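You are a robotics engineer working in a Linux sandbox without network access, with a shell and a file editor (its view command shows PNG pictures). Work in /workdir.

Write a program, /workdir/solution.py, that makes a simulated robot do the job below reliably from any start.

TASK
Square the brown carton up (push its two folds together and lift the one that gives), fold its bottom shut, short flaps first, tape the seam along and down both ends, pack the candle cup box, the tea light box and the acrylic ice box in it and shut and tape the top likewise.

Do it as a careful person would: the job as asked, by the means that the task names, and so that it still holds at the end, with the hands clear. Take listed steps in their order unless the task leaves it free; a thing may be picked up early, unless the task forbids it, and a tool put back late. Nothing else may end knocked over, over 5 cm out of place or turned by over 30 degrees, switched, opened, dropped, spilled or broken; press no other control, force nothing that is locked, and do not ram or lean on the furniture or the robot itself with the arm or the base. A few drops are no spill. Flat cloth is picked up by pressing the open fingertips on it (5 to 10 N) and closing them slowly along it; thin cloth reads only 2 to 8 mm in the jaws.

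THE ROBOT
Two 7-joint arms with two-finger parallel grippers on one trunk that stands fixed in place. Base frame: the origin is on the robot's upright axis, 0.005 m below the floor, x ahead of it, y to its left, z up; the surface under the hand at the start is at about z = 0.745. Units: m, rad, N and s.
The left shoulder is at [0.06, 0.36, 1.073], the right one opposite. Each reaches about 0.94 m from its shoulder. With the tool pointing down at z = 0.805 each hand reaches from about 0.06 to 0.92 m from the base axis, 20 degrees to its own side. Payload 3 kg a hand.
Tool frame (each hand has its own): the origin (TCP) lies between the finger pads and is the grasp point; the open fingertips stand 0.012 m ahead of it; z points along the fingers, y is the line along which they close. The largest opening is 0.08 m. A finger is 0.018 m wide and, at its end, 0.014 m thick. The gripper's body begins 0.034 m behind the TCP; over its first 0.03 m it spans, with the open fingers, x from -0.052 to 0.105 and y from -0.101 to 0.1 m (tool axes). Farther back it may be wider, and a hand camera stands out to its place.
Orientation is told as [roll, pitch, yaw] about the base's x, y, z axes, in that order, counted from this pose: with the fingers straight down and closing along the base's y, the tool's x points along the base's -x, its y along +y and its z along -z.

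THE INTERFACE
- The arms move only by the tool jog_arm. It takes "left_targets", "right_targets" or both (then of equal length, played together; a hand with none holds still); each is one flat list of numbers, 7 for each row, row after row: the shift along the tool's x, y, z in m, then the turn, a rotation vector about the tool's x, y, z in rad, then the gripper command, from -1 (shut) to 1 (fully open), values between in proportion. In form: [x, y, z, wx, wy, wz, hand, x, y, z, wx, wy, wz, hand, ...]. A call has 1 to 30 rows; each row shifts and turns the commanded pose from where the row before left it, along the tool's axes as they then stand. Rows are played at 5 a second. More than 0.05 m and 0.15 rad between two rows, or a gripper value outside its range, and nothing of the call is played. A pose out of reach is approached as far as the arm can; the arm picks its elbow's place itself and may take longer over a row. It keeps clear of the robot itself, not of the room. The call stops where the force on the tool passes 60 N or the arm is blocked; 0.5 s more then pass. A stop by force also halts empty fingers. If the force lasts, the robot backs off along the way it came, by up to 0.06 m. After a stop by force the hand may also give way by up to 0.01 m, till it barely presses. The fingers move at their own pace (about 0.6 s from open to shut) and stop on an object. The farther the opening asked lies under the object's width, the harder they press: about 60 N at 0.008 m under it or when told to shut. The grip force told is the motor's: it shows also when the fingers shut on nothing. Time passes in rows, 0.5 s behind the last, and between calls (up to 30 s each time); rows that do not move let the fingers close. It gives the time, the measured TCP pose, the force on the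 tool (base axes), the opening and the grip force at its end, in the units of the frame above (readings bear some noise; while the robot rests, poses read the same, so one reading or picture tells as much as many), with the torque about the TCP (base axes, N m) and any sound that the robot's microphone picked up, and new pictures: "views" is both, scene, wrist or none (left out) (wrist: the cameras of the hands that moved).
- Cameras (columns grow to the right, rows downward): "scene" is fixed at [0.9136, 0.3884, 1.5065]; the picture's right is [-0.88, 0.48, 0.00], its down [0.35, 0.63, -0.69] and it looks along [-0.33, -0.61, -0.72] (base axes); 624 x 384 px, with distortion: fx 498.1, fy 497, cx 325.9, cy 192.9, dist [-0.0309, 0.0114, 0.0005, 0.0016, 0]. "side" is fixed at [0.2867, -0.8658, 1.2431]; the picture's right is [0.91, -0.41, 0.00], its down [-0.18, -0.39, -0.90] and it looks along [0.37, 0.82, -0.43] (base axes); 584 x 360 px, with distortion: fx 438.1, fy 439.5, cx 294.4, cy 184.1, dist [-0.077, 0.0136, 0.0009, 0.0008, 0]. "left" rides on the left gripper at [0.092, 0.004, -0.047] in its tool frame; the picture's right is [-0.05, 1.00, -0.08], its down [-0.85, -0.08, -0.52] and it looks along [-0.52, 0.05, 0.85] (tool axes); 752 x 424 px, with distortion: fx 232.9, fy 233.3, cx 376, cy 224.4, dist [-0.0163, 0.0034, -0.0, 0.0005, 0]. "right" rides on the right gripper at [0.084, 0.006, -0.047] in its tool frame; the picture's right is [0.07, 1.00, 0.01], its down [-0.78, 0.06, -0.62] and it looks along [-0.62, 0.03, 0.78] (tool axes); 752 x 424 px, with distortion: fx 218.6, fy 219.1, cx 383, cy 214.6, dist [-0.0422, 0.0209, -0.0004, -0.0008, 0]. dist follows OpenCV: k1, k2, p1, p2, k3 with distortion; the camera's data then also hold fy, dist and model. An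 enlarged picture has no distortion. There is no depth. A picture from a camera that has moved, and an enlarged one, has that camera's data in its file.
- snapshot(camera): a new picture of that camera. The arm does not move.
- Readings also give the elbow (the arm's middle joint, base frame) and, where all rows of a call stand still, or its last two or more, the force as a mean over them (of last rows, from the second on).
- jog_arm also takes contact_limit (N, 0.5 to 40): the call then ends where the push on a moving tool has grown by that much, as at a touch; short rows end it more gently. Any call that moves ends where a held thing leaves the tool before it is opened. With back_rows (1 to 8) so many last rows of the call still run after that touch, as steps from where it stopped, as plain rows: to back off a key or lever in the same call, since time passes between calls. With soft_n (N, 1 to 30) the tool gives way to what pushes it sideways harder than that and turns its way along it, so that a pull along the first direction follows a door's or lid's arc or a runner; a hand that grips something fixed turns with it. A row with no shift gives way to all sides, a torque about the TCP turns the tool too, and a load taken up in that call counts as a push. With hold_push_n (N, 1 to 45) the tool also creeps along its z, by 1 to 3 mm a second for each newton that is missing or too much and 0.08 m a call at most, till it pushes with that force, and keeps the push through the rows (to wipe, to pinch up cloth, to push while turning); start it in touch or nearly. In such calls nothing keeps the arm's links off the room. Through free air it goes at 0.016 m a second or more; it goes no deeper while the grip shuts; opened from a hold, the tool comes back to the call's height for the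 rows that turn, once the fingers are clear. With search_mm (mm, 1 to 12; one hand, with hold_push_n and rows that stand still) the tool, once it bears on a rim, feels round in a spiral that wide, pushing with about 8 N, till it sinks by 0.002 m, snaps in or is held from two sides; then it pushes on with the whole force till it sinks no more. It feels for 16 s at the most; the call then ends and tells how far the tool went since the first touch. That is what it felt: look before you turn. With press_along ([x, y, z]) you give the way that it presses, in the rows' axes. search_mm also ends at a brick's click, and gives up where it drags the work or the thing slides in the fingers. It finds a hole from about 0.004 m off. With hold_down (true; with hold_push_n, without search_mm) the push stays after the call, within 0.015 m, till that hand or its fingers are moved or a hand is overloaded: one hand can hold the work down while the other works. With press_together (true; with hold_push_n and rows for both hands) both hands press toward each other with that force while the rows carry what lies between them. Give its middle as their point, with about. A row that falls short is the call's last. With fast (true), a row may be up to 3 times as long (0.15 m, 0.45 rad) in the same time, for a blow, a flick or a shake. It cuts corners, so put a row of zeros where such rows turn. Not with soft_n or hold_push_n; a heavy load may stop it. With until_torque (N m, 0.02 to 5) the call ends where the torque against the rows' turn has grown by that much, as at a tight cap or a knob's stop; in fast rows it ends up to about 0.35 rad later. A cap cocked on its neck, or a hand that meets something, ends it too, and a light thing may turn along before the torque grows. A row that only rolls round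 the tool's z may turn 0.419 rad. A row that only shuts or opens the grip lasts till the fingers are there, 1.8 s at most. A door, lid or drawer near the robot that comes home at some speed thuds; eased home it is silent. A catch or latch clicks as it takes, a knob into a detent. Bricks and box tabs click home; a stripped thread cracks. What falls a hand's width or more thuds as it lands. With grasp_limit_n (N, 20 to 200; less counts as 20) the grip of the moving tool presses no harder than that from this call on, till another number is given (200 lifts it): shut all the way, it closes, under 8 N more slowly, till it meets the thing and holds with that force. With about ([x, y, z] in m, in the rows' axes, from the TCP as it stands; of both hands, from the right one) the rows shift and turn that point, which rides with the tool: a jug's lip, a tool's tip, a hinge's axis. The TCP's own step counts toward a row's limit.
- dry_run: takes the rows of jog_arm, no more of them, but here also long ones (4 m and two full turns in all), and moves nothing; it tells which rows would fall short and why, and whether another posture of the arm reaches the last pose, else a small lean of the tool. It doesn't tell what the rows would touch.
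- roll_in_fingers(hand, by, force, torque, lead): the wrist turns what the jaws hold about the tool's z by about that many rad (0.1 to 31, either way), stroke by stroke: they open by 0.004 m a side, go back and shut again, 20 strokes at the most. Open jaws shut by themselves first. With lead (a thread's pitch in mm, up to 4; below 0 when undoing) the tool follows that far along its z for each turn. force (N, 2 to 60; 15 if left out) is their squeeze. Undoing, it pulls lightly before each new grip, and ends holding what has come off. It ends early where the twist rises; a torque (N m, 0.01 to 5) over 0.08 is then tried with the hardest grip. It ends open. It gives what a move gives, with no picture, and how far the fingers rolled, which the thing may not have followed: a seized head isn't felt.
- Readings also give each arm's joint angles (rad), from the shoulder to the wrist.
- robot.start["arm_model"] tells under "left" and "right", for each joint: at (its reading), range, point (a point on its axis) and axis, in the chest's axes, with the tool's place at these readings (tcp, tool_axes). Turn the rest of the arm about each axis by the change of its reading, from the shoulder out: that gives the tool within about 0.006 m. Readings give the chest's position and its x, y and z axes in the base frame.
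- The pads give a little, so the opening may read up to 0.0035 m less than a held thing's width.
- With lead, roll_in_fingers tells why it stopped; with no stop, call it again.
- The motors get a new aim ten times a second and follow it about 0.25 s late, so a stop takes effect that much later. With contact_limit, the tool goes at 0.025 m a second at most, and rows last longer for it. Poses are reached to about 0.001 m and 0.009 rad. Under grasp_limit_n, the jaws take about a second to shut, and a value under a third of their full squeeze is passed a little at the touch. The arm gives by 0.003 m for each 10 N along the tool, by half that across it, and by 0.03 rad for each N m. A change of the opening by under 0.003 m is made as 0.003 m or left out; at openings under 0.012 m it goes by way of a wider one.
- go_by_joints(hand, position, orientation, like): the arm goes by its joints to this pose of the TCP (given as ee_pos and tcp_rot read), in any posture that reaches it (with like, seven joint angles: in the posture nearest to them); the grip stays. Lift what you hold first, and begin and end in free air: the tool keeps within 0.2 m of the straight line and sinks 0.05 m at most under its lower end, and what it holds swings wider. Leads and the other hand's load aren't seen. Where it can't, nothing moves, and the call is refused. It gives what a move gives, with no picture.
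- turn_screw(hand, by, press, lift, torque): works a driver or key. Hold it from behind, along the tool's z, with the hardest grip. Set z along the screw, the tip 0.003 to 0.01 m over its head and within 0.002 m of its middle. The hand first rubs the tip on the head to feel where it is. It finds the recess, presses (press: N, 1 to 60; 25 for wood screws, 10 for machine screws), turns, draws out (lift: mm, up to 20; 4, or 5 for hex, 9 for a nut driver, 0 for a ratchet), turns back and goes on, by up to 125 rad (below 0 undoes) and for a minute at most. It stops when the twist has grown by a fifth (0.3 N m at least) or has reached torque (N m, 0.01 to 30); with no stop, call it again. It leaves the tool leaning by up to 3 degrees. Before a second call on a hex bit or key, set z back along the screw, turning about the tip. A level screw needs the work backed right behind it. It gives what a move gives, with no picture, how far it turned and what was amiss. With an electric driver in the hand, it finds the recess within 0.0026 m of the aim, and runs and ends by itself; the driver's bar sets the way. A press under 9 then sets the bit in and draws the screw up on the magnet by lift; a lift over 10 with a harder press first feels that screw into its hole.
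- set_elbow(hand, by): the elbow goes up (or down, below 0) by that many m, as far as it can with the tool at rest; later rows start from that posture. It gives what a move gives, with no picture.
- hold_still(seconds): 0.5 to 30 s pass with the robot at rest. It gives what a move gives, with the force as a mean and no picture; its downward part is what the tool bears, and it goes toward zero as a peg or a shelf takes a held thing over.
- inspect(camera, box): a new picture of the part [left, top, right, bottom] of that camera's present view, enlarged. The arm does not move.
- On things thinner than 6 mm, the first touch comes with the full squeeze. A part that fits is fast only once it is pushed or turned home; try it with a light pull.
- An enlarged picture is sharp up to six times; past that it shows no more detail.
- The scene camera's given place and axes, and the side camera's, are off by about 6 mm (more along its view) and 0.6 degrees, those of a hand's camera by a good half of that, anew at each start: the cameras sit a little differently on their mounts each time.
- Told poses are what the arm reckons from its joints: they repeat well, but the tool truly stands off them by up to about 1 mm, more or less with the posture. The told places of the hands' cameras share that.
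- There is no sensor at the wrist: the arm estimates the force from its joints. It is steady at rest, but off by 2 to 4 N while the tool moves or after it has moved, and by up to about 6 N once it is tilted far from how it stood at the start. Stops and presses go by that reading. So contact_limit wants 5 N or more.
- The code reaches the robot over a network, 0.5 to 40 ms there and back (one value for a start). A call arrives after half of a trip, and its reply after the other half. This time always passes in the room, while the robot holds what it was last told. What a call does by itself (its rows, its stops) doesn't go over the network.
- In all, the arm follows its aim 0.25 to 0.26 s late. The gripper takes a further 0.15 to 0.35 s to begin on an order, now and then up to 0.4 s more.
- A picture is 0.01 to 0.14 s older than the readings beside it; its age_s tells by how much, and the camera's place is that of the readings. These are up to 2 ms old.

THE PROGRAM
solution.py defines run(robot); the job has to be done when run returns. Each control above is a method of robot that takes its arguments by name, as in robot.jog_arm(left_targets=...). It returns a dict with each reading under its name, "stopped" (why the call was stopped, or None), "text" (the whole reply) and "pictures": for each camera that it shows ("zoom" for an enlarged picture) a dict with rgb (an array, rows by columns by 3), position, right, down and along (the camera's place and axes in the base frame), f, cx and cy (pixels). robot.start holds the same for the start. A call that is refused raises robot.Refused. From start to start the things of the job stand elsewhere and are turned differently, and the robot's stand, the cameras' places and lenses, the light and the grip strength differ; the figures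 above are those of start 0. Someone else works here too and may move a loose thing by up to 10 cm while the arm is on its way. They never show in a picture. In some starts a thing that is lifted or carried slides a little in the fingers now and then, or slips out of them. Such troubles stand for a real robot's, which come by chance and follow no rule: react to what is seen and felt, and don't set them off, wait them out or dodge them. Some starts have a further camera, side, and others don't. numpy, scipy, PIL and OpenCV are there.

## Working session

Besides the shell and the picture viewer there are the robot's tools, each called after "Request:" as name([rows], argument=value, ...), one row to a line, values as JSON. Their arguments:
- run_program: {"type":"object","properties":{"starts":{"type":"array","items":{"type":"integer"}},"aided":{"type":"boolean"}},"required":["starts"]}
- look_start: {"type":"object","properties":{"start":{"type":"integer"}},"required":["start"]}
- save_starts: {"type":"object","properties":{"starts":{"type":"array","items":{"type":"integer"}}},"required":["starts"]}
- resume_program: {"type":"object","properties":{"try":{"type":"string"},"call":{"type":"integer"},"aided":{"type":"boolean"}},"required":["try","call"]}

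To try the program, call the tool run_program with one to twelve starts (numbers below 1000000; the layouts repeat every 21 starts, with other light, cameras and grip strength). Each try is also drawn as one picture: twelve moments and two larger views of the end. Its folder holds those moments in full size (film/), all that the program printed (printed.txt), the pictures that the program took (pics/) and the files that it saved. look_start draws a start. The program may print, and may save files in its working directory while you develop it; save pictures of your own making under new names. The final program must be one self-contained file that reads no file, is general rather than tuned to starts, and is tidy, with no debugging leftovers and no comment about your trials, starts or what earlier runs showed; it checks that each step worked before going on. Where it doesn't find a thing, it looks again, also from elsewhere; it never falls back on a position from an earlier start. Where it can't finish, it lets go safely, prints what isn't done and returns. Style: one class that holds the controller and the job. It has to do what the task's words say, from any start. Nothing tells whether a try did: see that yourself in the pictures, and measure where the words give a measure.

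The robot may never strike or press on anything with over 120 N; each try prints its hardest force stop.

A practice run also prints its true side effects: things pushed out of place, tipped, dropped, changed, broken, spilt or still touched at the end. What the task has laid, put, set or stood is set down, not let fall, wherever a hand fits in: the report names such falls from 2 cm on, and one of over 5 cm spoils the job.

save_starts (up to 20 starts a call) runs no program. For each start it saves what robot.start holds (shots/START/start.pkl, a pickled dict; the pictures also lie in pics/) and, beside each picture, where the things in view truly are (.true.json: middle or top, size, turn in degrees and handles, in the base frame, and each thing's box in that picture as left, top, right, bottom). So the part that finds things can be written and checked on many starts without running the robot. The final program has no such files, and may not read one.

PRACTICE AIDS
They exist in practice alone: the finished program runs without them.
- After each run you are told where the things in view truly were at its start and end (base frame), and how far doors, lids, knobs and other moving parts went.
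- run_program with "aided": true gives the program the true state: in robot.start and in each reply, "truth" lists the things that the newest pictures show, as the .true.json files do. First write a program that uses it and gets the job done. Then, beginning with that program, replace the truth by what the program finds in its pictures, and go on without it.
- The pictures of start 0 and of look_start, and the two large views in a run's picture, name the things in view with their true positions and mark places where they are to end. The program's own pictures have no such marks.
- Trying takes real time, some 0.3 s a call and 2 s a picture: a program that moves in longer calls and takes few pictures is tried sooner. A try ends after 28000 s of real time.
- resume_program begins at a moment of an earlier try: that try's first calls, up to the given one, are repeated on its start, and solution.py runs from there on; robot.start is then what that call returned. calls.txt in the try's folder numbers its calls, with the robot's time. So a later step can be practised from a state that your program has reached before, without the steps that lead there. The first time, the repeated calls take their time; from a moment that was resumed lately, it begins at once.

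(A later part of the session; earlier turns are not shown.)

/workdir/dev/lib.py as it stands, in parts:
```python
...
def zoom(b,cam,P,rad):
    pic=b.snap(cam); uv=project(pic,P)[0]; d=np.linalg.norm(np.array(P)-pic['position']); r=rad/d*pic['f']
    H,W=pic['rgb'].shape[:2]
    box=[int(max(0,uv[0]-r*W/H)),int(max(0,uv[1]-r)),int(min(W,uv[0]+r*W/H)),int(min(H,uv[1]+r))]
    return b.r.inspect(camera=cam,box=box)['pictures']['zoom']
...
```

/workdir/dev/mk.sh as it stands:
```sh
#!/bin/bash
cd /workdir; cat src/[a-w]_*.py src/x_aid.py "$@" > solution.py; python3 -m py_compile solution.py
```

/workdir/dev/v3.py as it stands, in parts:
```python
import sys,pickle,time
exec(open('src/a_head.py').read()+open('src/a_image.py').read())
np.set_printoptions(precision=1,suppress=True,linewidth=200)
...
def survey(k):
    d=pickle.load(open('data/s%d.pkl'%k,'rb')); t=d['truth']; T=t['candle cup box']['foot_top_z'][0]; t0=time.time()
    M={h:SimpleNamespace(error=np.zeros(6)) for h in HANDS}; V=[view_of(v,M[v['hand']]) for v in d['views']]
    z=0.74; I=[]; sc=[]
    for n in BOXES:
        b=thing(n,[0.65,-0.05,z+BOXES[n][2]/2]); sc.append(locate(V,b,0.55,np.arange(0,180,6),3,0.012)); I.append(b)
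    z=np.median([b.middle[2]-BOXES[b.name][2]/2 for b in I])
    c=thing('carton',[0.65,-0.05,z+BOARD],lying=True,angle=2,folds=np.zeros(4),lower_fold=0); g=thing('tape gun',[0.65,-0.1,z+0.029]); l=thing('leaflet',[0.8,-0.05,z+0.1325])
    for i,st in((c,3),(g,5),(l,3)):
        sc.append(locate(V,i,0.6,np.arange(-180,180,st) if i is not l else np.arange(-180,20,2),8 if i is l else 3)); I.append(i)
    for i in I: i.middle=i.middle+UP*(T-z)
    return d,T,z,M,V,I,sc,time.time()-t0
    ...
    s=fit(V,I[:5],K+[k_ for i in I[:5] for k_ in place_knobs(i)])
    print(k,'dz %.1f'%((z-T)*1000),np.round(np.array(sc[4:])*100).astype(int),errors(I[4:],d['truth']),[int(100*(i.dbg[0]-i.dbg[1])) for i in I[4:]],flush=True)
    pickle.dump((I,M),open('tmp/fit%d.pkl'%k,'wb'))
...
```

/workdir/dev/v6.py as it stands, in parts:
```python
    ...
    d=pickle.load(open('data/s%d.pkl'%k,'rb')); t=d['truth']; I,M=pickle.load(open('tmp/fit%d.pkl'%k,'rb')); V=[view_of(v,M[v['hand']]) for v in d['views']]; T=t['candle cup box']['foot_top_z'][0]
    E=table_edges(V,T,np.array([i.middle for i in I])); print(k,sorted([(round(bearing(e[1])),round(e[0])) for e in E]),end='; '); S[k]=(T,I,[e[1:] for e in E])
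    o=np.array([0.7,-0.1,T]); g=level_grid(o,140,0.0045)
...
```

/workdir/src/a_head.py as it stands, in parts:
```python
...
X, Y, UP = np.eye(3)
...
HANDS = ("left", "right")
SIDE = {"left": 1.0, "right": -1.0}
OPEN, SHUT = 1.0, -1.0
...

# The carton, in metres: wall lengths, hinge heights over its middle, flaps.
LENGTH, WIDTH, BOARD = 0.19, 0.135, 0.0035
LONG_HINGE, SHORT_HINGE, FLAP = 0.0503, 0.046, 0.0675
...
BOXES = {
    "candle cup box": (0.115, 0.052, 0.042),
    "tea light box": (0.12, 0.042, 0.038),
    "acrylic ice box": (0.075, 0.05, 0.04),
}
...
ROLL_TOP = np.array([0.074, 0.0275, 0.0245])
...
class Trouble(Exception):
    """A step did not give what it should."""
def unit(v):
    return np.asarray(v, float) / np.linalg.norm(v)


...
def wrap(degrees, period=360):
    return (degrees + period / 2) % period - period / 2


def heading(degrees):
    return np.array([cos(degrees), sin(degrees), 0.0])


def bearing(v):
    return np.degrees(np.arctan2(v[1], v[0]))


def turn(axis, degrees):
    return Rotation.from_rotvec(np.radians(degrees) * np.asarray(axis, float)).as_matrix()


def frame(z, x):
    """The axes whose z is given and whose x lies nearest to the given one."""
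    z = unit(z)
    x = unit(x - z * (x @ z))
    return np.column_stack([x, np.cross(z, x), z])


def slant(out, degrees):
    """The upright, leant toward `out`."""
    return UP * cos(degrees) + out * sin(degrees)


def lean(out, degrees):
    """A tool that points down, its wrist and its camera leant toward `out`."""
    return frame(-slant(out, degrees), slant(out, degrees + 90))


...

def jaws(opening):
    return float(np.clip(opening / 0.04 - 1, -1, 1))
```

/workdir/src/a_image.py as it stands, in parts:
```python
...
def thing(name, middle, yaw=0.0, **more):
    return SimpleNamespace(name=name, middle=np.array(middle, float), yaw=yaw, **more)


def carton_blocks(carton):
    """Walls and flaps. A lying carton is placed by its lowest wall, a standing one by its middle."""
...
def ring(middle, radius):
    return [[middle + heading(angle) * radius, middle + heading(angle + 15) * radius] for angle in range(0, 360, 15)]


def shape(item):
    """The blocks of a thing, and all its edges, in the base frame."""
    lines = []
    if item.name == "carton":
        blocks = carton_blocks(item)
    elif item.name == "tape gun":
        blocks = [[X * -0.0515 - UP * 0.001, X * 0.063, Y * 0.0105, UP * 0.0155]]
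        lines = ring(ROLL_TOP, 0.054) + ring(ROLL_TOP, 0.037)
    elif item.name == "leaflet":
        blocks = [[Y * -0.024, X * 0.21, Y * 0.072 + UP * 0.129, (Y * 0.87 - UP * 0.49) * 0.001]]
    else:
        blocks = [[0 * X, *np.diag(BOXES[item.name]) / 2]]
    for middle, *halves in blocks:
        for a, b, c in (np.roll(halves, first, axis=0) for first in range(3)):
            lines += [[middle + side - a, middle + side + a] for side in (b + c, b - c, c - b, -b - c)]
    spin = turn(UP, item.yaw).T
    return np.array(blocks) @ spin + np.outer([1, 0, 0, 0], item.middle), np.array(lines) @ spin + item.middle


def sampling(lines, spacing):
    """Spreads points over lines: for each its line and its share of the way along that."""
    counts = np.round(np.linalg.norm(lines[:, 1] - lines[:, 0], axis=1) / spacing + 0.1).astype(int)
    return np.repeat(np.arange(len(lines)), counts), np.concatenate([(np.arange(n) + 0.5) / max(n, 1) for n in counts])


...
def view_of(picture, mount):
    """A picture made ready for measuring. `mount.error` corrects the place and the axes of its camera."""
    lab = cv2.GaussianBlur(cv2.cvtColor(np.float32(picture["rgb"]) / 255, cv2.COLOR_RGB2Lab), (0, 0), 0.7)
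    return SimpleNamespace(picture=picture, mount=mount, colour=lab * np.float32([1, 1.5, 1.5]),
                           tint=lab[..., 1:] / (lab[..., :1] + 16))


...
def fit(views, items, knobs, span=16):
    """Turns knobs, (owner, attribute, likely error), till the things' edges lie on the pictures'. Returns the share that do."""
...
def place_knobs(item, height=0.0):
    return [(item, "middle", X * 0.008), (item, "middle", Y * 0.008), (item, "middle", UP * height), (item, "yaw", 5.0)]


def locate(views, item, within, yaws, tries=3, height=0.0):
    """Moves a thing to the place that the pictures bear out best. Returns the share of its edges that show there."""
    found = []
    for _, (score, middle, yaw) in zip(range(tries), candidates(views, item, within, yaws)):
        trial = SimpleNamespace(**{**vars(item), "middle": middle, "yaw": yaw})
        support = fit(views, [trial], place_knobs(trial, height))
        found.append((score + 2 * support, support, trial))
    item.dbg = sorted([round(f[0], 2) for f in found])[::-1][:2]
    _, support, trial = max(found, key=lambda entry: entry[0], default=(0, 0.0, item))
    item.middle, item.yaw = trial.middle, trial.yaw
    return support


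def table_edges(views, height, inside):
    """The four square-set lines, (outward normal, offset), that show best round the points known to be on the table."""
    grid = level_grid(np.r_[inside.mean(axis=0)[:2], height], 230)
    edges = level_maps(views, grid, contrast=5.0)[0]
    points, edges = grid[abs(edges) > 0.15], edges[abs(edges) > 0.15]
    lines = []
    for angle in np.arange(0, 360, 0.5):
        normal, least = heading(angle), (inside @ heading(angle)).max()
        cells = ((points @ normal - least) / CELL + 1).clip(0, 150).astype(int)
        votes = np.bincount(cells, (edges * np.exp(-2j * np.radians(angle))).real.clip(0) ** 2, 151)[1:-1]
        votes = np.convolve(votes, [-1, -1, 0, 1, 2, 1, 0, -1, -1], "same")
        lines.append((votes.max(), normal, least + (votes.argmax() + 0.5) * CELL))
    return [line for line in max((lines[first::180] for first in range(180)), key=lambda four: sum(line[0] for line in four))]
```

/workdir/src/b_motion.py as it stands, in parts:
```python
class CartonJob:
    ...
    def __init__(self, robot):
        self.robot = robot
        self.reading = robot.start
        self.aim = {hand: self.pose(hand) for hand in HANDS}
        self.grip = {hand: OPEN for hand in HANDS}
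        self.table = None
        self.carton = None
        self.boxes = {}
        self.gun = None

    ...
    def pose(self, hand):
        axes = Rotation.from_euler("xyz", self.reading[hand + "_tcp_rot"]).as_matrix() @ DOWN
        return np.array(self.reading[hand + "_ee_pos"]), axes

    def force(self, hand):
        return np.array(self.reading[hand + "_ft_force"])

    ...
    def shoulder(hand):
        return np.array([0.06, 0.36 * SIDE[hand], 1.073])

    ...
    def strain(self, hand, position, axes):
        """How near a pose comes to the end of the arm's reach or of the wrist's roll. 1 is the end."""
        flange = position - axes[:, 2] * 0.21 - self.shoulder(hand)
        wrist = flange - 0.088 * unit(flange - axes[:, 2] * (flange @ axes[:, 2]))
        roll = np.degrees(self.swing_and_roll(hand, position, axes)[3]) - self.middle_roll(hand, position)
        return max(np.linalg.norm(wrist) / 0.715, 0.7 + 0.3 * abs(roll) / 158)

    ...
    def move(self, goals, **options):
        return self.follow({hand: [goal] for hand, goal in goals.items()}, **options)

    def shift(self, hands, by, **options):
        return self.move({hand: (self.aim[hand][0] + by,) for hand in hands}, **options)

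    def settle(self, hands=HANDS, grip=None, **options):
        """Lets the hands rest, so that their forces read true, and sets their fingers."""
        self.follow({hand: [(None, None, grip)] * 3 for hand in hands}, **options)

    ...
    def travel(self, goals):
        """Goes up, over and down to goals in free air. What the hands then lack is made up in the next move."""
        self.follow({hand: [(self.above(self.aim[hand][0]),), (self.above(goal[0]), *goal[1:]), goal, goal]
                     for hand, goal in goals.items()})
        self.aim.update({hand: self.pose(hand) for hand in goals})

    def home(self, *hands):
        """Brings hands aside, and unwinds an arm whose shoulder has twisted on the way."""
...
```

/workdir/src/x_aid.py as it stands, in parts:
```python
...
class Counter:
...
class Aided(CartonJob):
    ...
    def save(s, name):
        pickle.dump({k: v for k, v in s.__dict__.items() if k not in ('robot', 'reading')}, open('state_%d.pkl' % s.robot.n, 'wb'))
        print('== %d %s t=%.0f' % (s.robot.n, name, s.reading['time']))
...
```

View /workdir/tmp/a.png

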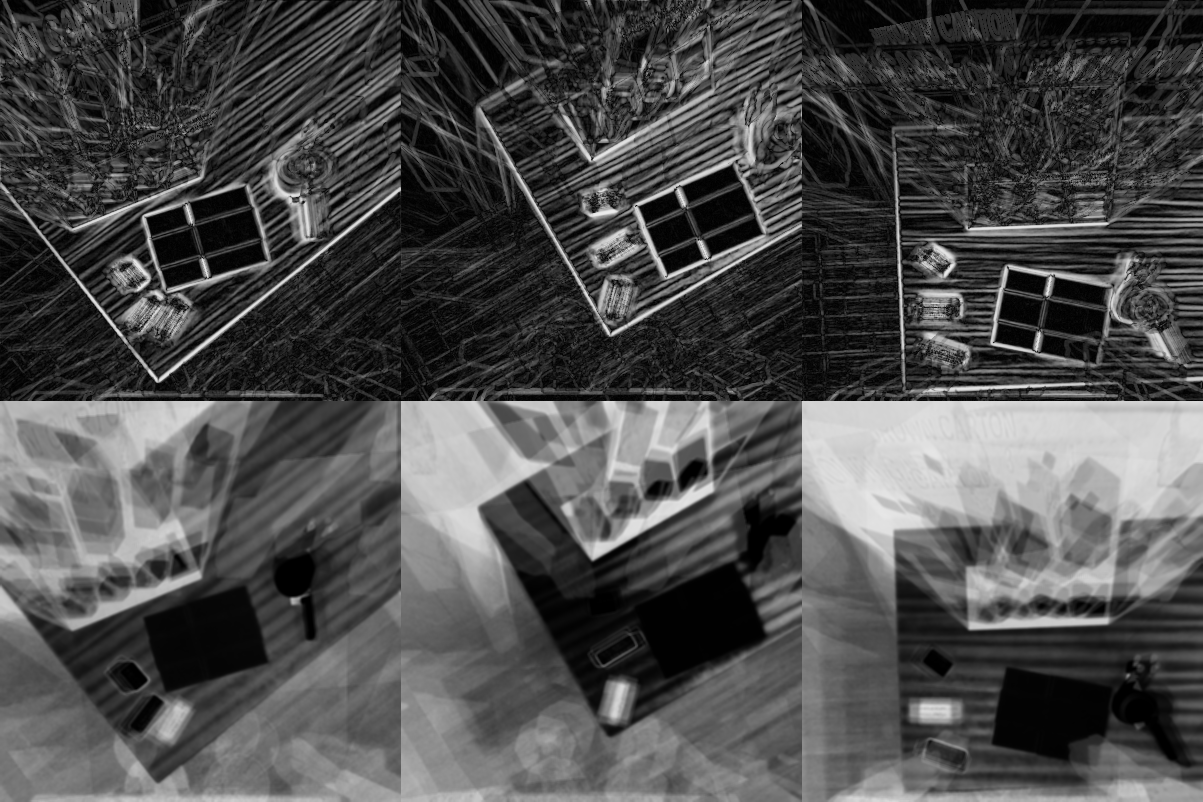

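```bash
cd /workdir && python3 - <<'E'
s=open('src/a_image.py').read()
a=s.index('def shape(item)'); b=s.index('def sampling')
s=s[:a]+'''def edges_of(blocks):
    return [[middle + side - a, middle + side + a] for middle, *halves in blocks
            for a, b, c in (np.roll(halves, first, axis=0) for first in range(3)) for side in (b + c, b - c, c - b, -b - c)]


def axes_of(item):
    return item.frame @ turn(UP, item.yaw) @ turn(Y, item.pitch)


def shape(item):
    """The blocks that a thing fills and the edges by which it is known, in the base frame."""
    if item.name == "tape gun":
        blocks = [[X * -0.0515 - UP * 0.001, X * 0.063, Y * 0.0105, UP * 0.0155],
                  [ROLL_TOP - UP * 0.026, X * 0.05, Y * 0.05, UP * 0.025], [X * 0.155 - Y * 0.03, X * 0.035, Y * 0.025, UP * 0.025]]
        lines = edges_of(blocks[:1]) + ring(ROLL_TOP, 0.054) + ring(ROLL_TOP, 0.037)
    elif item.name == "leaflet":
        foot, half, rise = Y * -0.096 + UP * 0.004, X * 0.21, Y * 0.144 + UP * 0.258
        blocks = [[foot + rise / 2 + Y * 0.1, half, rise / 2, Y * 0.1]]
        lines = [[foot - half, foot + half], [foot - half, foot - half + rise], [foot + half, foot + half + rise]]
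    else:
        blocks = carton_blocks(item) if item.name == "carton" else [[0 * X, *np.diag(BOXES[item.name]) / 2]]
        lines = edges_of(blocks)
    spin = axes_of(item).T
    return np.array(blocks) @ spin + np.outer([1, 0, 0, 0], item.middle), np.array(lines) @ spin + item.middle


def clearance(points, blocks):
    """How far the nearest of each set of points stays from the blocks; below 0 inside one."""
    least = np.full(points.shape[:-2], 1.0)
    for middle, *halves in blocks:
        inverse = np.linalg.inv(halves)
        beyond = (abs((points - middle) @ inverse) - 1) / np.linalg.norm(inverse, axis=0)
        least = np.minimum(least, beyond.max(axis=-1).min(axis=-1))
    return least


'''+s[b:]
s=s.replace('''    return SimpleNamespace(name=name, middle=np.array(middle, float), yaw=yaw, **more)
''','''    return SimpleNamespace(name=name, middle=np.array(middle, float), yaw=yaw, pitch=0.0, frame=np.eye(3), **more)


def changed(item, **changes):
    return SimpleNamespace(**{**vars(item), **changes})
''')
s=s.replace('SimpleNamespace(**{**vars(item), "middle": middle, "yaw": yaw})','changed(item, middle=middle, yaw=yaw)')
s=s.replace("return [line for line in max(","return [line[1:] for line in max(")
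open('src/a_image.py','w').write(s)
v=open('dev/v3.py').read().replace("z+0.1325","z").replace("((c,3),(g,5),(l,3))","((c,3),(g,5))").replace("    print(k,'dz","    l=thing('leaflet',[0.8,-0.05,T]); sc.append(locate(V,l,0.5,np.arange(-180,20,2),10)); I.append(l)\n    print(k,'dz").replace('[4:]','[5:]')
open('dev/v3.py','w').write(v)
v=open('dev/v6.py').read().replace("print(k,sorted([(round(bearing(e[1])),round(e[0])) for e in E]),end='; '); S[k]=(T,I,[e[1:] for e in E])","S[k]=(T,I,E); E=[(0,*e) for e in E]")
open('dev/v6.py','w').write(v)
E
export OMP_NUM_THREADS=1 OPENCV_FOR_THREADS_NUM=1; (python3 dev/v3.py 0 1 2 3 4 5 6 7 8 9 > tmp/o1.txt &) ; python3 dev/v3.py 10 11 12 13 14 15 16 17 18 19 20 > tmp/o2.txt; cat tmp/o1.txt tmp/o2.txt | sed 's/  */ /g; s/dz [-0-9.]* //' | tr '\n' ';'; python3 -W ignore dev/v6.py
cat > src/c_look.py <<'E'
    # ------------------------------------------------------------------ looking

    def look(self, hands=HANDS):
        self.settle(hands, views="wrist")
        return [view_of(self.reading["pictures"][hand], self.mounts[hand]) for hand in hands]

    def look_round(self, ahead):
        views = []
        for x, y, z, inward, tilt in SURVEY:
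            self.move({hand: (np.array([x + ahead, y * SIDE[hand] - 0.06, z]), lean(-heading(-inward * SIDE[hand]), tilt), OPEN)
                       for hand in HANDS})
            views += self.look()
        return views

    def survey(self, ahead=0.0):
        """Finds the things, the table's height and edges, and how the hands' cameras truly sit."""
        views, middle = self.look_round(ahead), np.array([0.65, -0.05, 0.0])
        self.boxes = [thing(name, middle + UP * (self.table + size[2] / 2)) for name, size in BOXES.items()]
        support = [locate(views, box, 0.55, np.arange(0, 180, 6), height=0.012) for box in self.boxes]
        self.table = np.median([box.middle[2] - BOXES[box.name][2] / 2 for box in self.boxes])
        self.gun = thing("tape gun", middle + UP * (self.table + 0.029))
        self.carton = thing("carton", middle + UP * (self.table + BOARD), lying=True, angle=2.0, folds=np.zeros(4), lower_fold=0)
        support += [locate(views, item, 0.6, np.arange(-180, 180, 3)) for item in (self.gun, self.carton)]
        things = [*self.boxes, self.gun, self.carton]
        if min(support) < 0.27:
            raise Trouble("the %s is not to be seen" % things[np.argmin(support)].name)
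        self.home(*HANDS)
        rise = self.touch_table(things) - self.table
        self.table += rise
        for item in things:
            item.middle = item.middle + UP * rise
        errors = [(mount, "error", step) for mount in self.mounts.values() for step in np.diag([0.003] * 3 + [0.006] * 3)]
        fit(views, things, errors + [knob for item in things for knob in place_knobs(item)])
        self.leaflet = thing("leaflet", middle + X * 0.15 + UP * self.table)
        locate(views, self.leaflet, 0.5, np.arange(-180, 20, 2), tries=10)
        self.edges = table_edges(views, self.table, np.array([item.middle for item in [*things, self.leaflet]]))

    def touch_table(self, things):
        """Feels for the table's height at a bare spot among the things."""
        blocks = np.concatenate([shape(item)[0] for item in things])
        spots = np.random.default_rng(0).dirichlet([0.5] * len(things), 400) @ [item.middle for item in things]
        spots[:, 2] = self.table + 0.012
        ways = [(hand, spot, lean(heading(yaw), 0)) for spot in spots for hand in HANDS for yaw in (135, 180, 225)]
        hand, spot, axes = max(ways, key=lambda way: min(clearance(hand_points(*way[1:], 0.0)[:12], blocks), 0.97 - self.strain(*way)))
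        self.travel({hand: (spot + UP * 0.025, axes, jaws(0.004))})
        if self.move({hand: (spot - UP * 0.02,)}, speed=0.012, contact_limit=6):
            raise Trouble("the table is not where it seems")
        height = self.pose(hand)[0][2] - 0.012
        print("touch", height, self.force(hand))
        self.home(hand)
        return height

    def vantage(self, hand, target):
        """The pose from which a hand's camera has a clear view of a place."""
        out = heading(bearing(self.shoulder(hand) - target) - 15 * SIDE[hand])
        return np.r_[(target + out * 0.2)[:2], self.table + 0.33], lean(out, 15), OPEN

    def find(self, item, hands):
        """Looks where a thing lies now."""
        self.travel({hand: self.vantage(hand, item.middle) for hand in hands})
        support = locate(self.look(hands), item, 0.15, np.arange(-180, 180, 3))
        print("found", item.name, item.middle, item.yaw, support, item.dbg)

E
python3 - <<'E'
h=open('/workdir/src/a_head.py').read()
h=h.replace('''
# The carton, in''','''# Where the left hand looks round from: x, y, z, turn inward and tilt. The right hand mirrors it.
SURVEY = ((0.48, 0.2, 1.16, 0, -12), (0.72, 0.25, 1.1, 0, 0), (0.6, 0.17, 1.13, 85, -8), (0.6, 0.14, 1.13, 165, -15))

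# The carton, in''')
h=h.replace('''def jaws(''','''def hand_points(position, axes, opening=0.06):
    """Points over the outside of a hand, the twelve of its fingers first."""
    fingers = [(x, side * (opening / 2 + y), z) for side in (-1, 1) for x in (-0.009, 0.009)
               for y, z in ((0, 0.012), (0.014, 0.012), (0.02, -0.012))]
    body = [(x, y, z) for x in (-0.045, 0.03) for y in (-0.101, -0.05, 0, 0.05, 0.101) for z in (-0.034, -0.11)]
    camera = [(x, y, z) for x in (0.074, 0.111) for y in (-0.022, 0.022) for z in (-0.05, -0.086)]
    wrist = [heading(angle) * 0.06 + UP * z for angle in range(0, 360, 60) for z in (-0.17, -0.23, -0.29)]
    return position + np.array(fingers + body + camera + wrist) @ axes.T


def jaws(''')
open('/workdir/src/a_head.py','w').write(h)
m=open('/workdir/src/b_motion.py').read()
m=m.replace("        self.table = None\n","        self.mounts = {hand: SimpleNamespace(error=np.zeros(6)) for hand in HANDS}\n        self.table = 0.743\n")
open('/workdir/src/b_motion.py','w').write(m)
E
cat > dev/t4.py <<'E'

def run(robot):
    j=Aided(Counter(robot,0)); j.survey(); j.save('survey'); g=j.gun; sh=j.shoulder('right')
    j.find(g,['right']); 
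    for k in range(2):
        roll=g.middle+axes_of(g)@ROLL_TOP; out=unit((roll-sh)*[1,1,0]); spot=roll-out*0.04; print('dist',np.linalg.norm((spot-sh)[:2]),'rel yaw',wrap(g.yaw-bearing(out)))
        ways=[]
        for tilt in(15,20,25,30,35,40,45):
            axes=frame(-slant(out,-tilt),np.cross(out,UP)); far=np.sign(axes[:,1]@out)
            p=spot-axes@[0,far*0.025,0.012]; st=j.strain('right',p,axes)
            if st<0.99: break
        print('tilt',tilt,st)
        j.travel({'right':(p+UP*0.02,axes,jaws(0.05))})
        print(j.move({'right':(p-UP*0.01,)},speed=0.01,contact_limit=6),j.pose('right')[0]-p,j.force('right'))
        j.shift(['right'],-UP*0.001); j.settle(['right']); print(j.force('right'))
        j.zoom('scene',spot,0.2)
        for i in range(3):
            j.shift(['right'],-out*0.025,speed=0.04); print(j.force('right'))
        j.shift(['right'],UP*0.06); j.find(g,['right'])
E
dev/mk.sh dev/t4.py
```

```text
0 [86] -0 0 -0 [106];1 [78] - [84];2 [80] - [99];3 [84] 0 0 0 [109];4 [84] - [110];5 [80] -0 -1 -0 [107];6 [86] -0 0 0 [107];7 [82] - [100];8 [81] -1 0 0 [104];9 [80] -0 -1 -1 [104];10 [73] 1 1 -0 [81];11 [82] -1 -1 0 [110];12 [84] - [112];13 [79] -0 0 -0 [102];14 [70] -0 -1 -0 [73];15 [73] -2 2 -0 [83];16 [79] -0 -1 -0 [86];17 [79] -1 -0 0 [83];18 [71] 0 1 0 [76];19 [85] -1 -1 -0 [108];20 [74] -0 1 -0 [77];
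```

Request:
run_program(starts=[8,9], aided=true)

```text
start 8: the program ran to its end; ended at 103 s after 38 calls; force stops 0; side effects: none; picture: runs/053_start8/film.png
truly, at the start (base frame, m): brown carton middle [0.636, -0.215, 0.737], turned -44.0 degrees; candle cup box middle [0.482, -0.029, 0.756], turned -85.0 degrees; brown carton inside top [0.605, -0.247, 0.806], turned -44.0 degrees; tea light box middle [0.668, 0.028, 0.754], turned 157.0 degrees; acrylic ice box middle [0.658, 0.187, 0.755], turned -68.0 degrees; leaflet middle [0.952, 0.088, 0.867], turned -39.0 degrees; brown carton back bottom flap middle [0.674, -0.37, 0.745], turned to 0.0 degrees (shut 90.0, open 0.0); brown carton front bottom flap middle [0.577, -0.276, 0.737], turned to 0.0 degrees (shut 90.0, open 0.0); brown carton left bottom flap middle [0.56, -0.254, 0.743], turned to 0.0 degrees (shut 90.0, open 0.0); brown carton right bottom flap middle [0.697, -0.386, 0.739], turned to -0.0 degrees (shut 90.0, open 0.0); brown carton left top flap middle [0.673, -0.137, 0.743], turned to 0.0 degrees (shut 90.0, open 0.0); brown carton back wall middle [0.733, -0.309, 0.745], turned to 178.0 degrees (shut 90.0, open 0.0); brown carton left wall middle [0.616, -0.196, 0.743], turned to 2.0 degrees (shut 90.0, open 0.0); brown carton right wall middle [0.753, -0.328, 0.739], turned to 2.0 degrees (shut 90.0, open 0.0); brown carton front top flap middle [0.695, -0.154, 0.737], turned to 0.0 degrees (shut 90.0, open 0.0); brown carton back top flap middle [0.792, -0.247, 0.745], turned to 0.0 degrees (shut 90.0, open 0.0)
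truly, at the end (base frame, m): brown carton middle [0.63, -0.214, 0.737], turned -45.0 degrees; candle cup box middle [0.482, -0.029, 0.756], turned -85.0 degrees; brown carton inside top [0.598, -0.246, 0.806], turned -45.0 degrees; tea light box middle [0.668, 0.028, 0.754], turned 157.0 degrees; acrylic ice box middle [0.658, 0.187, 0.755], turned -68.0 degrees; brown carton right bottom flap middle [0.687, -0.386, 0.739], turned to -0.0 degrees (shut 90.0, open 0.0); brown carton right wall middle [0.745, -0.329, 0.739], turned to 2.0 degrees (shut 90.0, open 0.0); brown carton back bottom flap middle [0.665, -0.369, 0.745], turned to 0.0 degrees (shut 90.0, open 0.0); brown carton back wall middle [0.725, -0.309, 0.745], turned to 178.0 degrees (shut 90.0, open 0.0); brown carton right top flap middle [0.802, -0.271, 0.739], turned to -0.0 degrees (shut 90.0, open 0.0); brown carton back top flap middle [0.785, -0.249, 0.745], turned to 0.0 degrees (shut 90.0, open 0.0); red tape gun middle [0.937, -0.323, 0.764], turned 90.0 degrees; brown carton front bottom flap middle [0.57, -0.274, 0.737], turned to 0.0 degrees (shut 90.0, open 0.0); brown carton left bottom flap middle [0.553, -0.252, 0.743], turned to 0.0 degrees (shut 90.0, open 0.0); brown carton left wall middle [0.61, -0.194, 0.743], turned to 2.0 degrees (shut 90.0, open 0.0); brown carton front top flap middle [0.69, -0.154, 0.737], turned to 0.0 degrees (shut 90.0, open 0.0)
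truly, parts that move: brown carton back bottom flap turns from 90 (shut) to 0 (open) degrees: 0 at the start, 0 to 0 on the way, 0 at the end; brown carton front bottom flap turns from 90 (shut) to 0 (open) degrees: 0 at the start, 0 to 0 on the way, 0 at the end; brown carton left bottom flap turns from 90 (shut) to 0 (open) degrees: 0 at the start, 0 to 0 on the way, 0 at the end; brown carton right bottom flap turns from 90 (shut) to 0 (open) degrees: -0 at the start, -0 to -0 on the way, -0 at the end; brown carton left top flap turns from 90 (shut) to 0 (open) degrees: 0 at the start, 0 to 0 on the way, 0 at the end; brown carton back wall turns from 90 (shut) to 0 (open) degrees: 178 at the start, 178 to 178 on the way, 178 at the end; brown carton left wall turns from 90 (shut) to 0 (open) degrees: 2 at the start, 2 to 2 on the way, 2 at the end; brown carton right wall turns from 90 (shut) to 0 (open) degrees: 2 at the start, 2 to 2 on the way, 2 at the end
  [11] ["stopped in row 15 (left hand): the force on the tool changed by as much as was asked; the commanded pose now lies on the row's line, as far along as the tool go"]
touch 0.7353 [ 0.4  0.5 -0.6]
== 12 survey t=52
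found tape gun [ 1.0175 -0.3599  0.7643] 84.38542773812144 0.8824267975287512 [np.float64(2.54), np.float64(2.06)]
dist 0.9004556773775851 rel yaw 79.7262566300277
tilt 30 0.989295250575767
  [16] ["stopped in row 13 (right hand): the force on the tool changed by as much as was asked; the commanded pose now lies on the row's line, as far along as the tool g"]
False [0.0006 0.0003 0.0005] [-0.9  3.2  2.4]
[-0.7  2.6  5.1]
[-0.4  2.9  4.9]
[2.7 0.1 2.6]
[1.2 1.2 3.4]
found tape gun [ 0.9582 -0.3596  0.7643] 89.45526966876116 0.8589400377065416 [np.float64(2.49), np.float64(2.07)]
dist 0.8346301865527813 rel yaw 84.55594563965593
tilt 15 0.9445039736659755
  [28] ["stopped in row 13 (right hand): the force on the tool changed by as much as was asked; the commanded pose now lies on the row's line, as far along as the tool g"]
False [-0.0001  0.      0.0004] [-0.1  1.2  3.2]
[0.  1.2 4.8]
[ 1.6 -0.3  1.7]
[1.8 1.6 1.4]
[0.4 2.1 0. ]
found tape gun [ 0.9534 -0.3597  0.7643] 90.01093937166353 0.8841839806428031 [np.float64(2.55), np.float64(1.96)]

start 9: the program ran to its end; ended at 100 s after 38 calls; force stops 0; side effects: none; picture: runs/053_start9/film.png
truly, at the start (base frame, m): brown carton middle [0.708, -0.217, 0.737], turned -78.0 degrees; candle cup box middle [0.46, -0.111, 0.756], turned 132.0 degrees; brown carton inside top [0.665, -0.226, 0.806], turned -78.0 degrees; tea light box middle [0.517, -0.03, 0.754], turned -67.0 degrees; acrylic ice box middle [0.641, 0.012, 0.755], turned -65.0 degrees; brown carton front bottom flap middle [0.625, -0.234, 0.737], turned to 0.0 degrees (shut 90.0, open 0.0); brown carton back bottom flap middle [0.652, -0.366, 0.745], turned to 0.0 degrees (shut 90.0, open 0.0); brown carton left bottom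 flap middle [0.623, -0.206, 0.743], turned to 0.0 degrees (shut 90.0, open 0.0); brown carton right bottom flap middle [0.661, -0.392, 0.739], turned to -0.0 degrees (shut 90.0, open 0.0); leaflet middle [0.935, 0.012, 0.868], turned -41.0 degrees; brown carton left wall middle [0.703, -0.19, 0.743], turned to 2.0 degrees (shut 90.0, open 0.0); brown carton back wall middle [0.735, -0.349, 0.745], turned to 178.0 degrees (shut 90.0, open 0.0); brown carton right wall middle [0.741, -0.376, 0.739], turned to 2.0 degrees (shut 90.0, open 0.0); brown carton left top flap middle [0.782, -0.173, 0.743], turned to 0.0 degrees (shut 90.0, open 0.0)
truly, at the end (base frame, m): brown carton middle [0.702, -0.209, 0.737], turned -81.0 degrees; candle cup box middle [0.46, -0.111, 0.756], turned 132.0 degrees; brown carton inside top [0.658, -0.216, 0.806], turned -81.0 degrees; tea light box middle [0.517, -0.03, 0.754], turned -67.0 degrees; acrylic ice box middle [0.641, 0.012, 0.755], turned -65.0 degrees; red tape gun middle [0.899, -0.486, 0.764], turned 81.0 degrees; brown carton right wall middle [0.728, -0.37, 0.739], turned to 2.0 degrees (shut 90.0, open 0.0); brown carton right bottom flap middle [0.647, -0.382, 0.739], turned to -0.0 degrees (shut 90.0, open 0.0); brown carton back wall middle [0.723, -0.342, 0.745], turned to 178.0 degrees (shut 90.0, open 0.0); brown carton back bottom flap middle [0.639, -0.355, 0.745], turned to 0.0 degrees (shut 90.0, open 0.0); brown carton back top flap middle [0.807, -0.329, 0.745], turned to 0.0 degrees (shut 90.0, open 0.0)
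truly, parts that move: brown carton front bottom flap turns from 90 (shut) to 0 (open) degrees: 0 at the start, 0 to 0 on the way, 0 at the end; brown carton back bottom flap turns from 90 (shut) to 0 (open) degrees: 0 at the start, 0 to 0 on the way, 0 at the end; brown carton left bottom flap turns from 90 (shut) to 0 (open) degrees: 0 at the start, 0 to 0 on the way, 0 at the end; brown carton right bottom flap turns from 90 (shut) to 0 (open) degrees: -0 at the start, -0 to -0 on the way, -0 at the end; brown carton left wall turns from 90 (shut) to 0 (open) degrees: 2 at the start, 2 to 2 on the way, 2 at the end; brown carton back wall turns from 90 (shut) to 0 (open) degrees: 178 at the start, 178 to 178 on the way, 178 at the end; brown carton right wall turns from 90 (shut) to 0 (open) degrees: 2 at the start, 2 to 2 on the way, 2 at the end; brown carton left top flap turns from 90 (shut) to 0 (open) degrees: 0 at the start, 0 to 0 on the way, 0 at the end
  [11] ["stopped in row 14 (right hand): the force on the tool changed by as much as was asked; the commanded pose now lies on the row's line, as far along as the tool g"]
touch 0.7353 [1.5 1.  0.1]
== 12 survey t=49
found tape gun [ 0.9718 -0.5266  0.7643] 85.33513009715266 0.8652780785683601 [np.float64(2.49), np.float64(1.88)]
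dist 0.8550087037552281 rel yaw 91.14352237798545
tilt 15 0.9727063819299308
  [16] ["stopped in row 14 (right hand): the force on the tool changed by as much as was asked; the commanded pose now lies on the row's line, as far along as the tool g"]
False [ 0.0012 -0.0008  0.0007] [ 0.2 -0.6  0.6]
[-0.7  0.3  2.4]
[ 1.3 -1.   2.2]
[ 1.3 -0.6  1.5]
[ 0.6 -0.7 -0.9]
found tape gun [ 0.9229 -0.5244  0.7643] 82.86323076347553 0.8401629681152011 [np.float64(2.41), np.float64(1.93)]
dist 0.809363975495958 rel yaw 88.77714121159426
tilt 15 0.9095632312906595
  [28] ["stopped in row 13 (right hand): the force on the tool changed by as much as was asked; the commanded pose now lies on the row's line, as far along as the tool g"]
False [ 0.0003 -0.0009  0.0007] [ 0.   0.4 -0.5]
[0.1 0.2 2. ]
[ 0.9  1.4 -0.1]
[ 0.   0.5 -1.1]
[-0.3 -0.4  0.4]
found tape gun [ 0.9112 -0.5258  0.7643] 80.44766816538183 0.8665412390634181 [np.float64(2.48), np.float64(1.91)]
```

```bash
cd /workdir && cat dev/kin.py dev/scan3.py; sed -n 116,125p dev/lib.py; sed -n 172,175p dev/lib.py; cat dev/t2.py | head -30
```

```text
import numpy as np
from scipy.spatial.transform import Rotation as Rot
class Arm:
    def __init__(s,start,h):
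        m=start['arm_model'][h]
        s.q0=np.array(m['at']); s.ax=np.array(m['axis']); s.ax/=np.linalg.norm(s.ax,axis=1)[:,None]
        C=np.array(start['chest axes']).T; o=np.array(start['chest position'])
        s.ax=s.ax@C.T; s.pt=np.array(m['point'])@C.T+o; s.tcp=C@np.array(m['tcp'])+o
        s.R=Rot.from_matrix(C@np.array(m['tool_axes']).T).as_matrix(); s.lo,s.hi=np.array(m['range']).T
    def fk(s,q):
        R=np.eye(3); t=np.zeros(3); A=[];P=[]
        S=Rot.from_rotvec(s.ax*(np.asarray(q)-s.q0)[:,None]).as_matrix()
        for i in range(7):
            A.append(R@s.ax[i]); P.append(R@s.pt[i]+t)
            t=t+R@(s.pt[i]-S[i]@s.pt[i]); R=R@S[i]
        return R@s.tcp+t,R@s.R,np.array(A),np.array(P)
    def ik(s,p,R,q,it=60,null=0.1):
        q=np.array(q,float); mid=(s.lo+s.hi)/2; half=(s.hi-s.lo)/2
        for k in range(it):
            pp,RR,A,P=s.fk(q)
            e=np.r_[p-pp,0.3*Rot.from_matrix(R@RR.T).as_rotvec()]
            J=np.vstack([np.cross(A,pp-P).T,0.3*A.T])
            Ji=J.T@np.linalg.inv(J@J.T+1e-4*np.eye(6))
            u=(q-mid)/half
            g=-null*u**5*(k<it-8)
            dq=Ji@e+(np.eye(7)-Ji@J)@g
            dq*=min(1,0.3/(np.abs(dq).max()+1e-9))
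            q=np.clip(q+dq,s.lo,s.hi)
            if np.abs(dq).max()<2e-4: break
        pp,RR,_,_=s.fk(q)
        return q,np.linalg.norm(p-pp)+0.3*Rot.from_matrix(R@RR.T).magnitude()
    def margin(s,q): return np.minimum(q-s.lo,s.hi-q).min()
    def best(s,p,R,n=12,seed=0):
        rng=np.random.default_rng(seed); out=[]
        for i in range(n):
            q,e=s.ik(p,R,s.q0+(rng.normal(size=7)*0.8 if i else 0))
            if e<1e-3: out.append((s.margin(q),q))
        return sorted(out,key=lambda a:-a[0])
import sys; sys.path.insert(0,'dev')
from scan import *
def tape(m,S,pitch,flip):
    N=np.cross(UP,S); Q=Rax([0,1,0],r_(-pitch))@Rz(np.pi*flip)
    at=lambda x,z,a:(m+S*x+UP*z-gun_R(N,-UP,r_(a))@ROLLER,gun_R(N,-UP,r_(a))@Q)
    return [at(*a) for a in((.104,.007,10),(.104,.066,10),(-.005,.0635,10),(-.088,.062,-45),(-.106,.005,-65))]
A=ARM['right']; print(A.lo,A.hi)
for pitch,flip in((0,0),(30,0),(30,1)):
  for yaw in(0,-45,-90):
    print(pitch,flip,yaw)
    for p,R in tape(np.array([0.5,-0.1,T0+0.054]),Rz(r_(yaw))[:,0],pitch,flip)[::2]:
        b=A.best(p,R,n=10); b=[x for x in b if abs(x[1][0])<2]
        print('  ',np.round(p,2),[ (round(m,2),np.round(q,1).tolist()) for m,q in b[:1]])
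def carton_frame(b):
    t=b.truth; c=np.array(t['brown carton']['centre']); a=np.radians(t['brown carton']['yaw'])
    ex=np.array([np.cos(a),np.sin(a),0]); c[2]=t['brown carton']['foot_top_z'][0]
    return c,ex,np.cross(UP,ex)
def lean(out,t,cam_out=True):
    """tool pointing down, its top leaning toward out by t"""
    z=-(np.cos(t)*UP+np.sin(t)*out)
    return frame(z,x=(out*np.cos(t)-UP*np.sin(t))*(1 if cam_out else -1))
def tcp_for(R,world,local): return np.array(world)-R@np.array(local)
ROLLER=np.array([-0.1785,-0.030,0.0])
def touch_pose(point,normal,R,g):
    """fingertips on the plane through point, facing against normal"""
    k=min((TIP@R.T)@normal); c=R[:,2]*0.012
    return (point-c+normal*(c@normal-k),R,g)
def gun_pose(mid,S,x,z,a):
    N=np.cross(UP,S); u=-UP*cos(a)-S*sin(a); R=frame(N,-u)
    return (mid+S*x+UP*z-R@ROLLER,R)
def dry(j,hand,way):
    rows=j.rows({hand:way},2.0,3.0)[hand]
    o=j.robot.dry_run(**{hand+'_targets':j.targets(j.aim[hand],rows[:30])})
    return o['text'],len(rows)
def run(robot):
    j=Aided(Counter(robot,0)); j.table=0.74
    j.home(*HANDS); j.move({'left':(np.array([0.4,0.55,1.1]),)})
    j.move({'right':(np.array([0.52,-0.42,1.1]),gun_pose(np.zeros(3),X,0,0,-70)[1])}); print(j.reading['right_joint angles'])
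    log=open('dry.txt','w'); Ys=(40,30,20,10,0,-10,-20,-30); print(Ys)
    for y in(0.05,-0.05,-0.15,-0.25):
        for x in(0.46,0.49,0.52,0.55,0.58,0.62,0.66):
            s=''
            for h in(0.119,0.054):
                for yaw in Ys:
                    way=[gun_pose(np.array([x,y,0.74+h]),heading(yaw),*a) for a in((.13,.11,5),(.104,.007,5),(.104,.066,5),(-.005,.0635,5),(-.088,.062,-45),(-.117,.064,-56),(-.106,.005,-56),(-.107,.005,-32))]
                    t,n=dry(j,'right',way); log.write('%s %s %s %s %d %s\n'%(x,y,h,yaw,n,t.replace('\n',' | ')))
                    s+='.' if 'short' in t else '#'
                s+=' '
            print(x,y,s)
```

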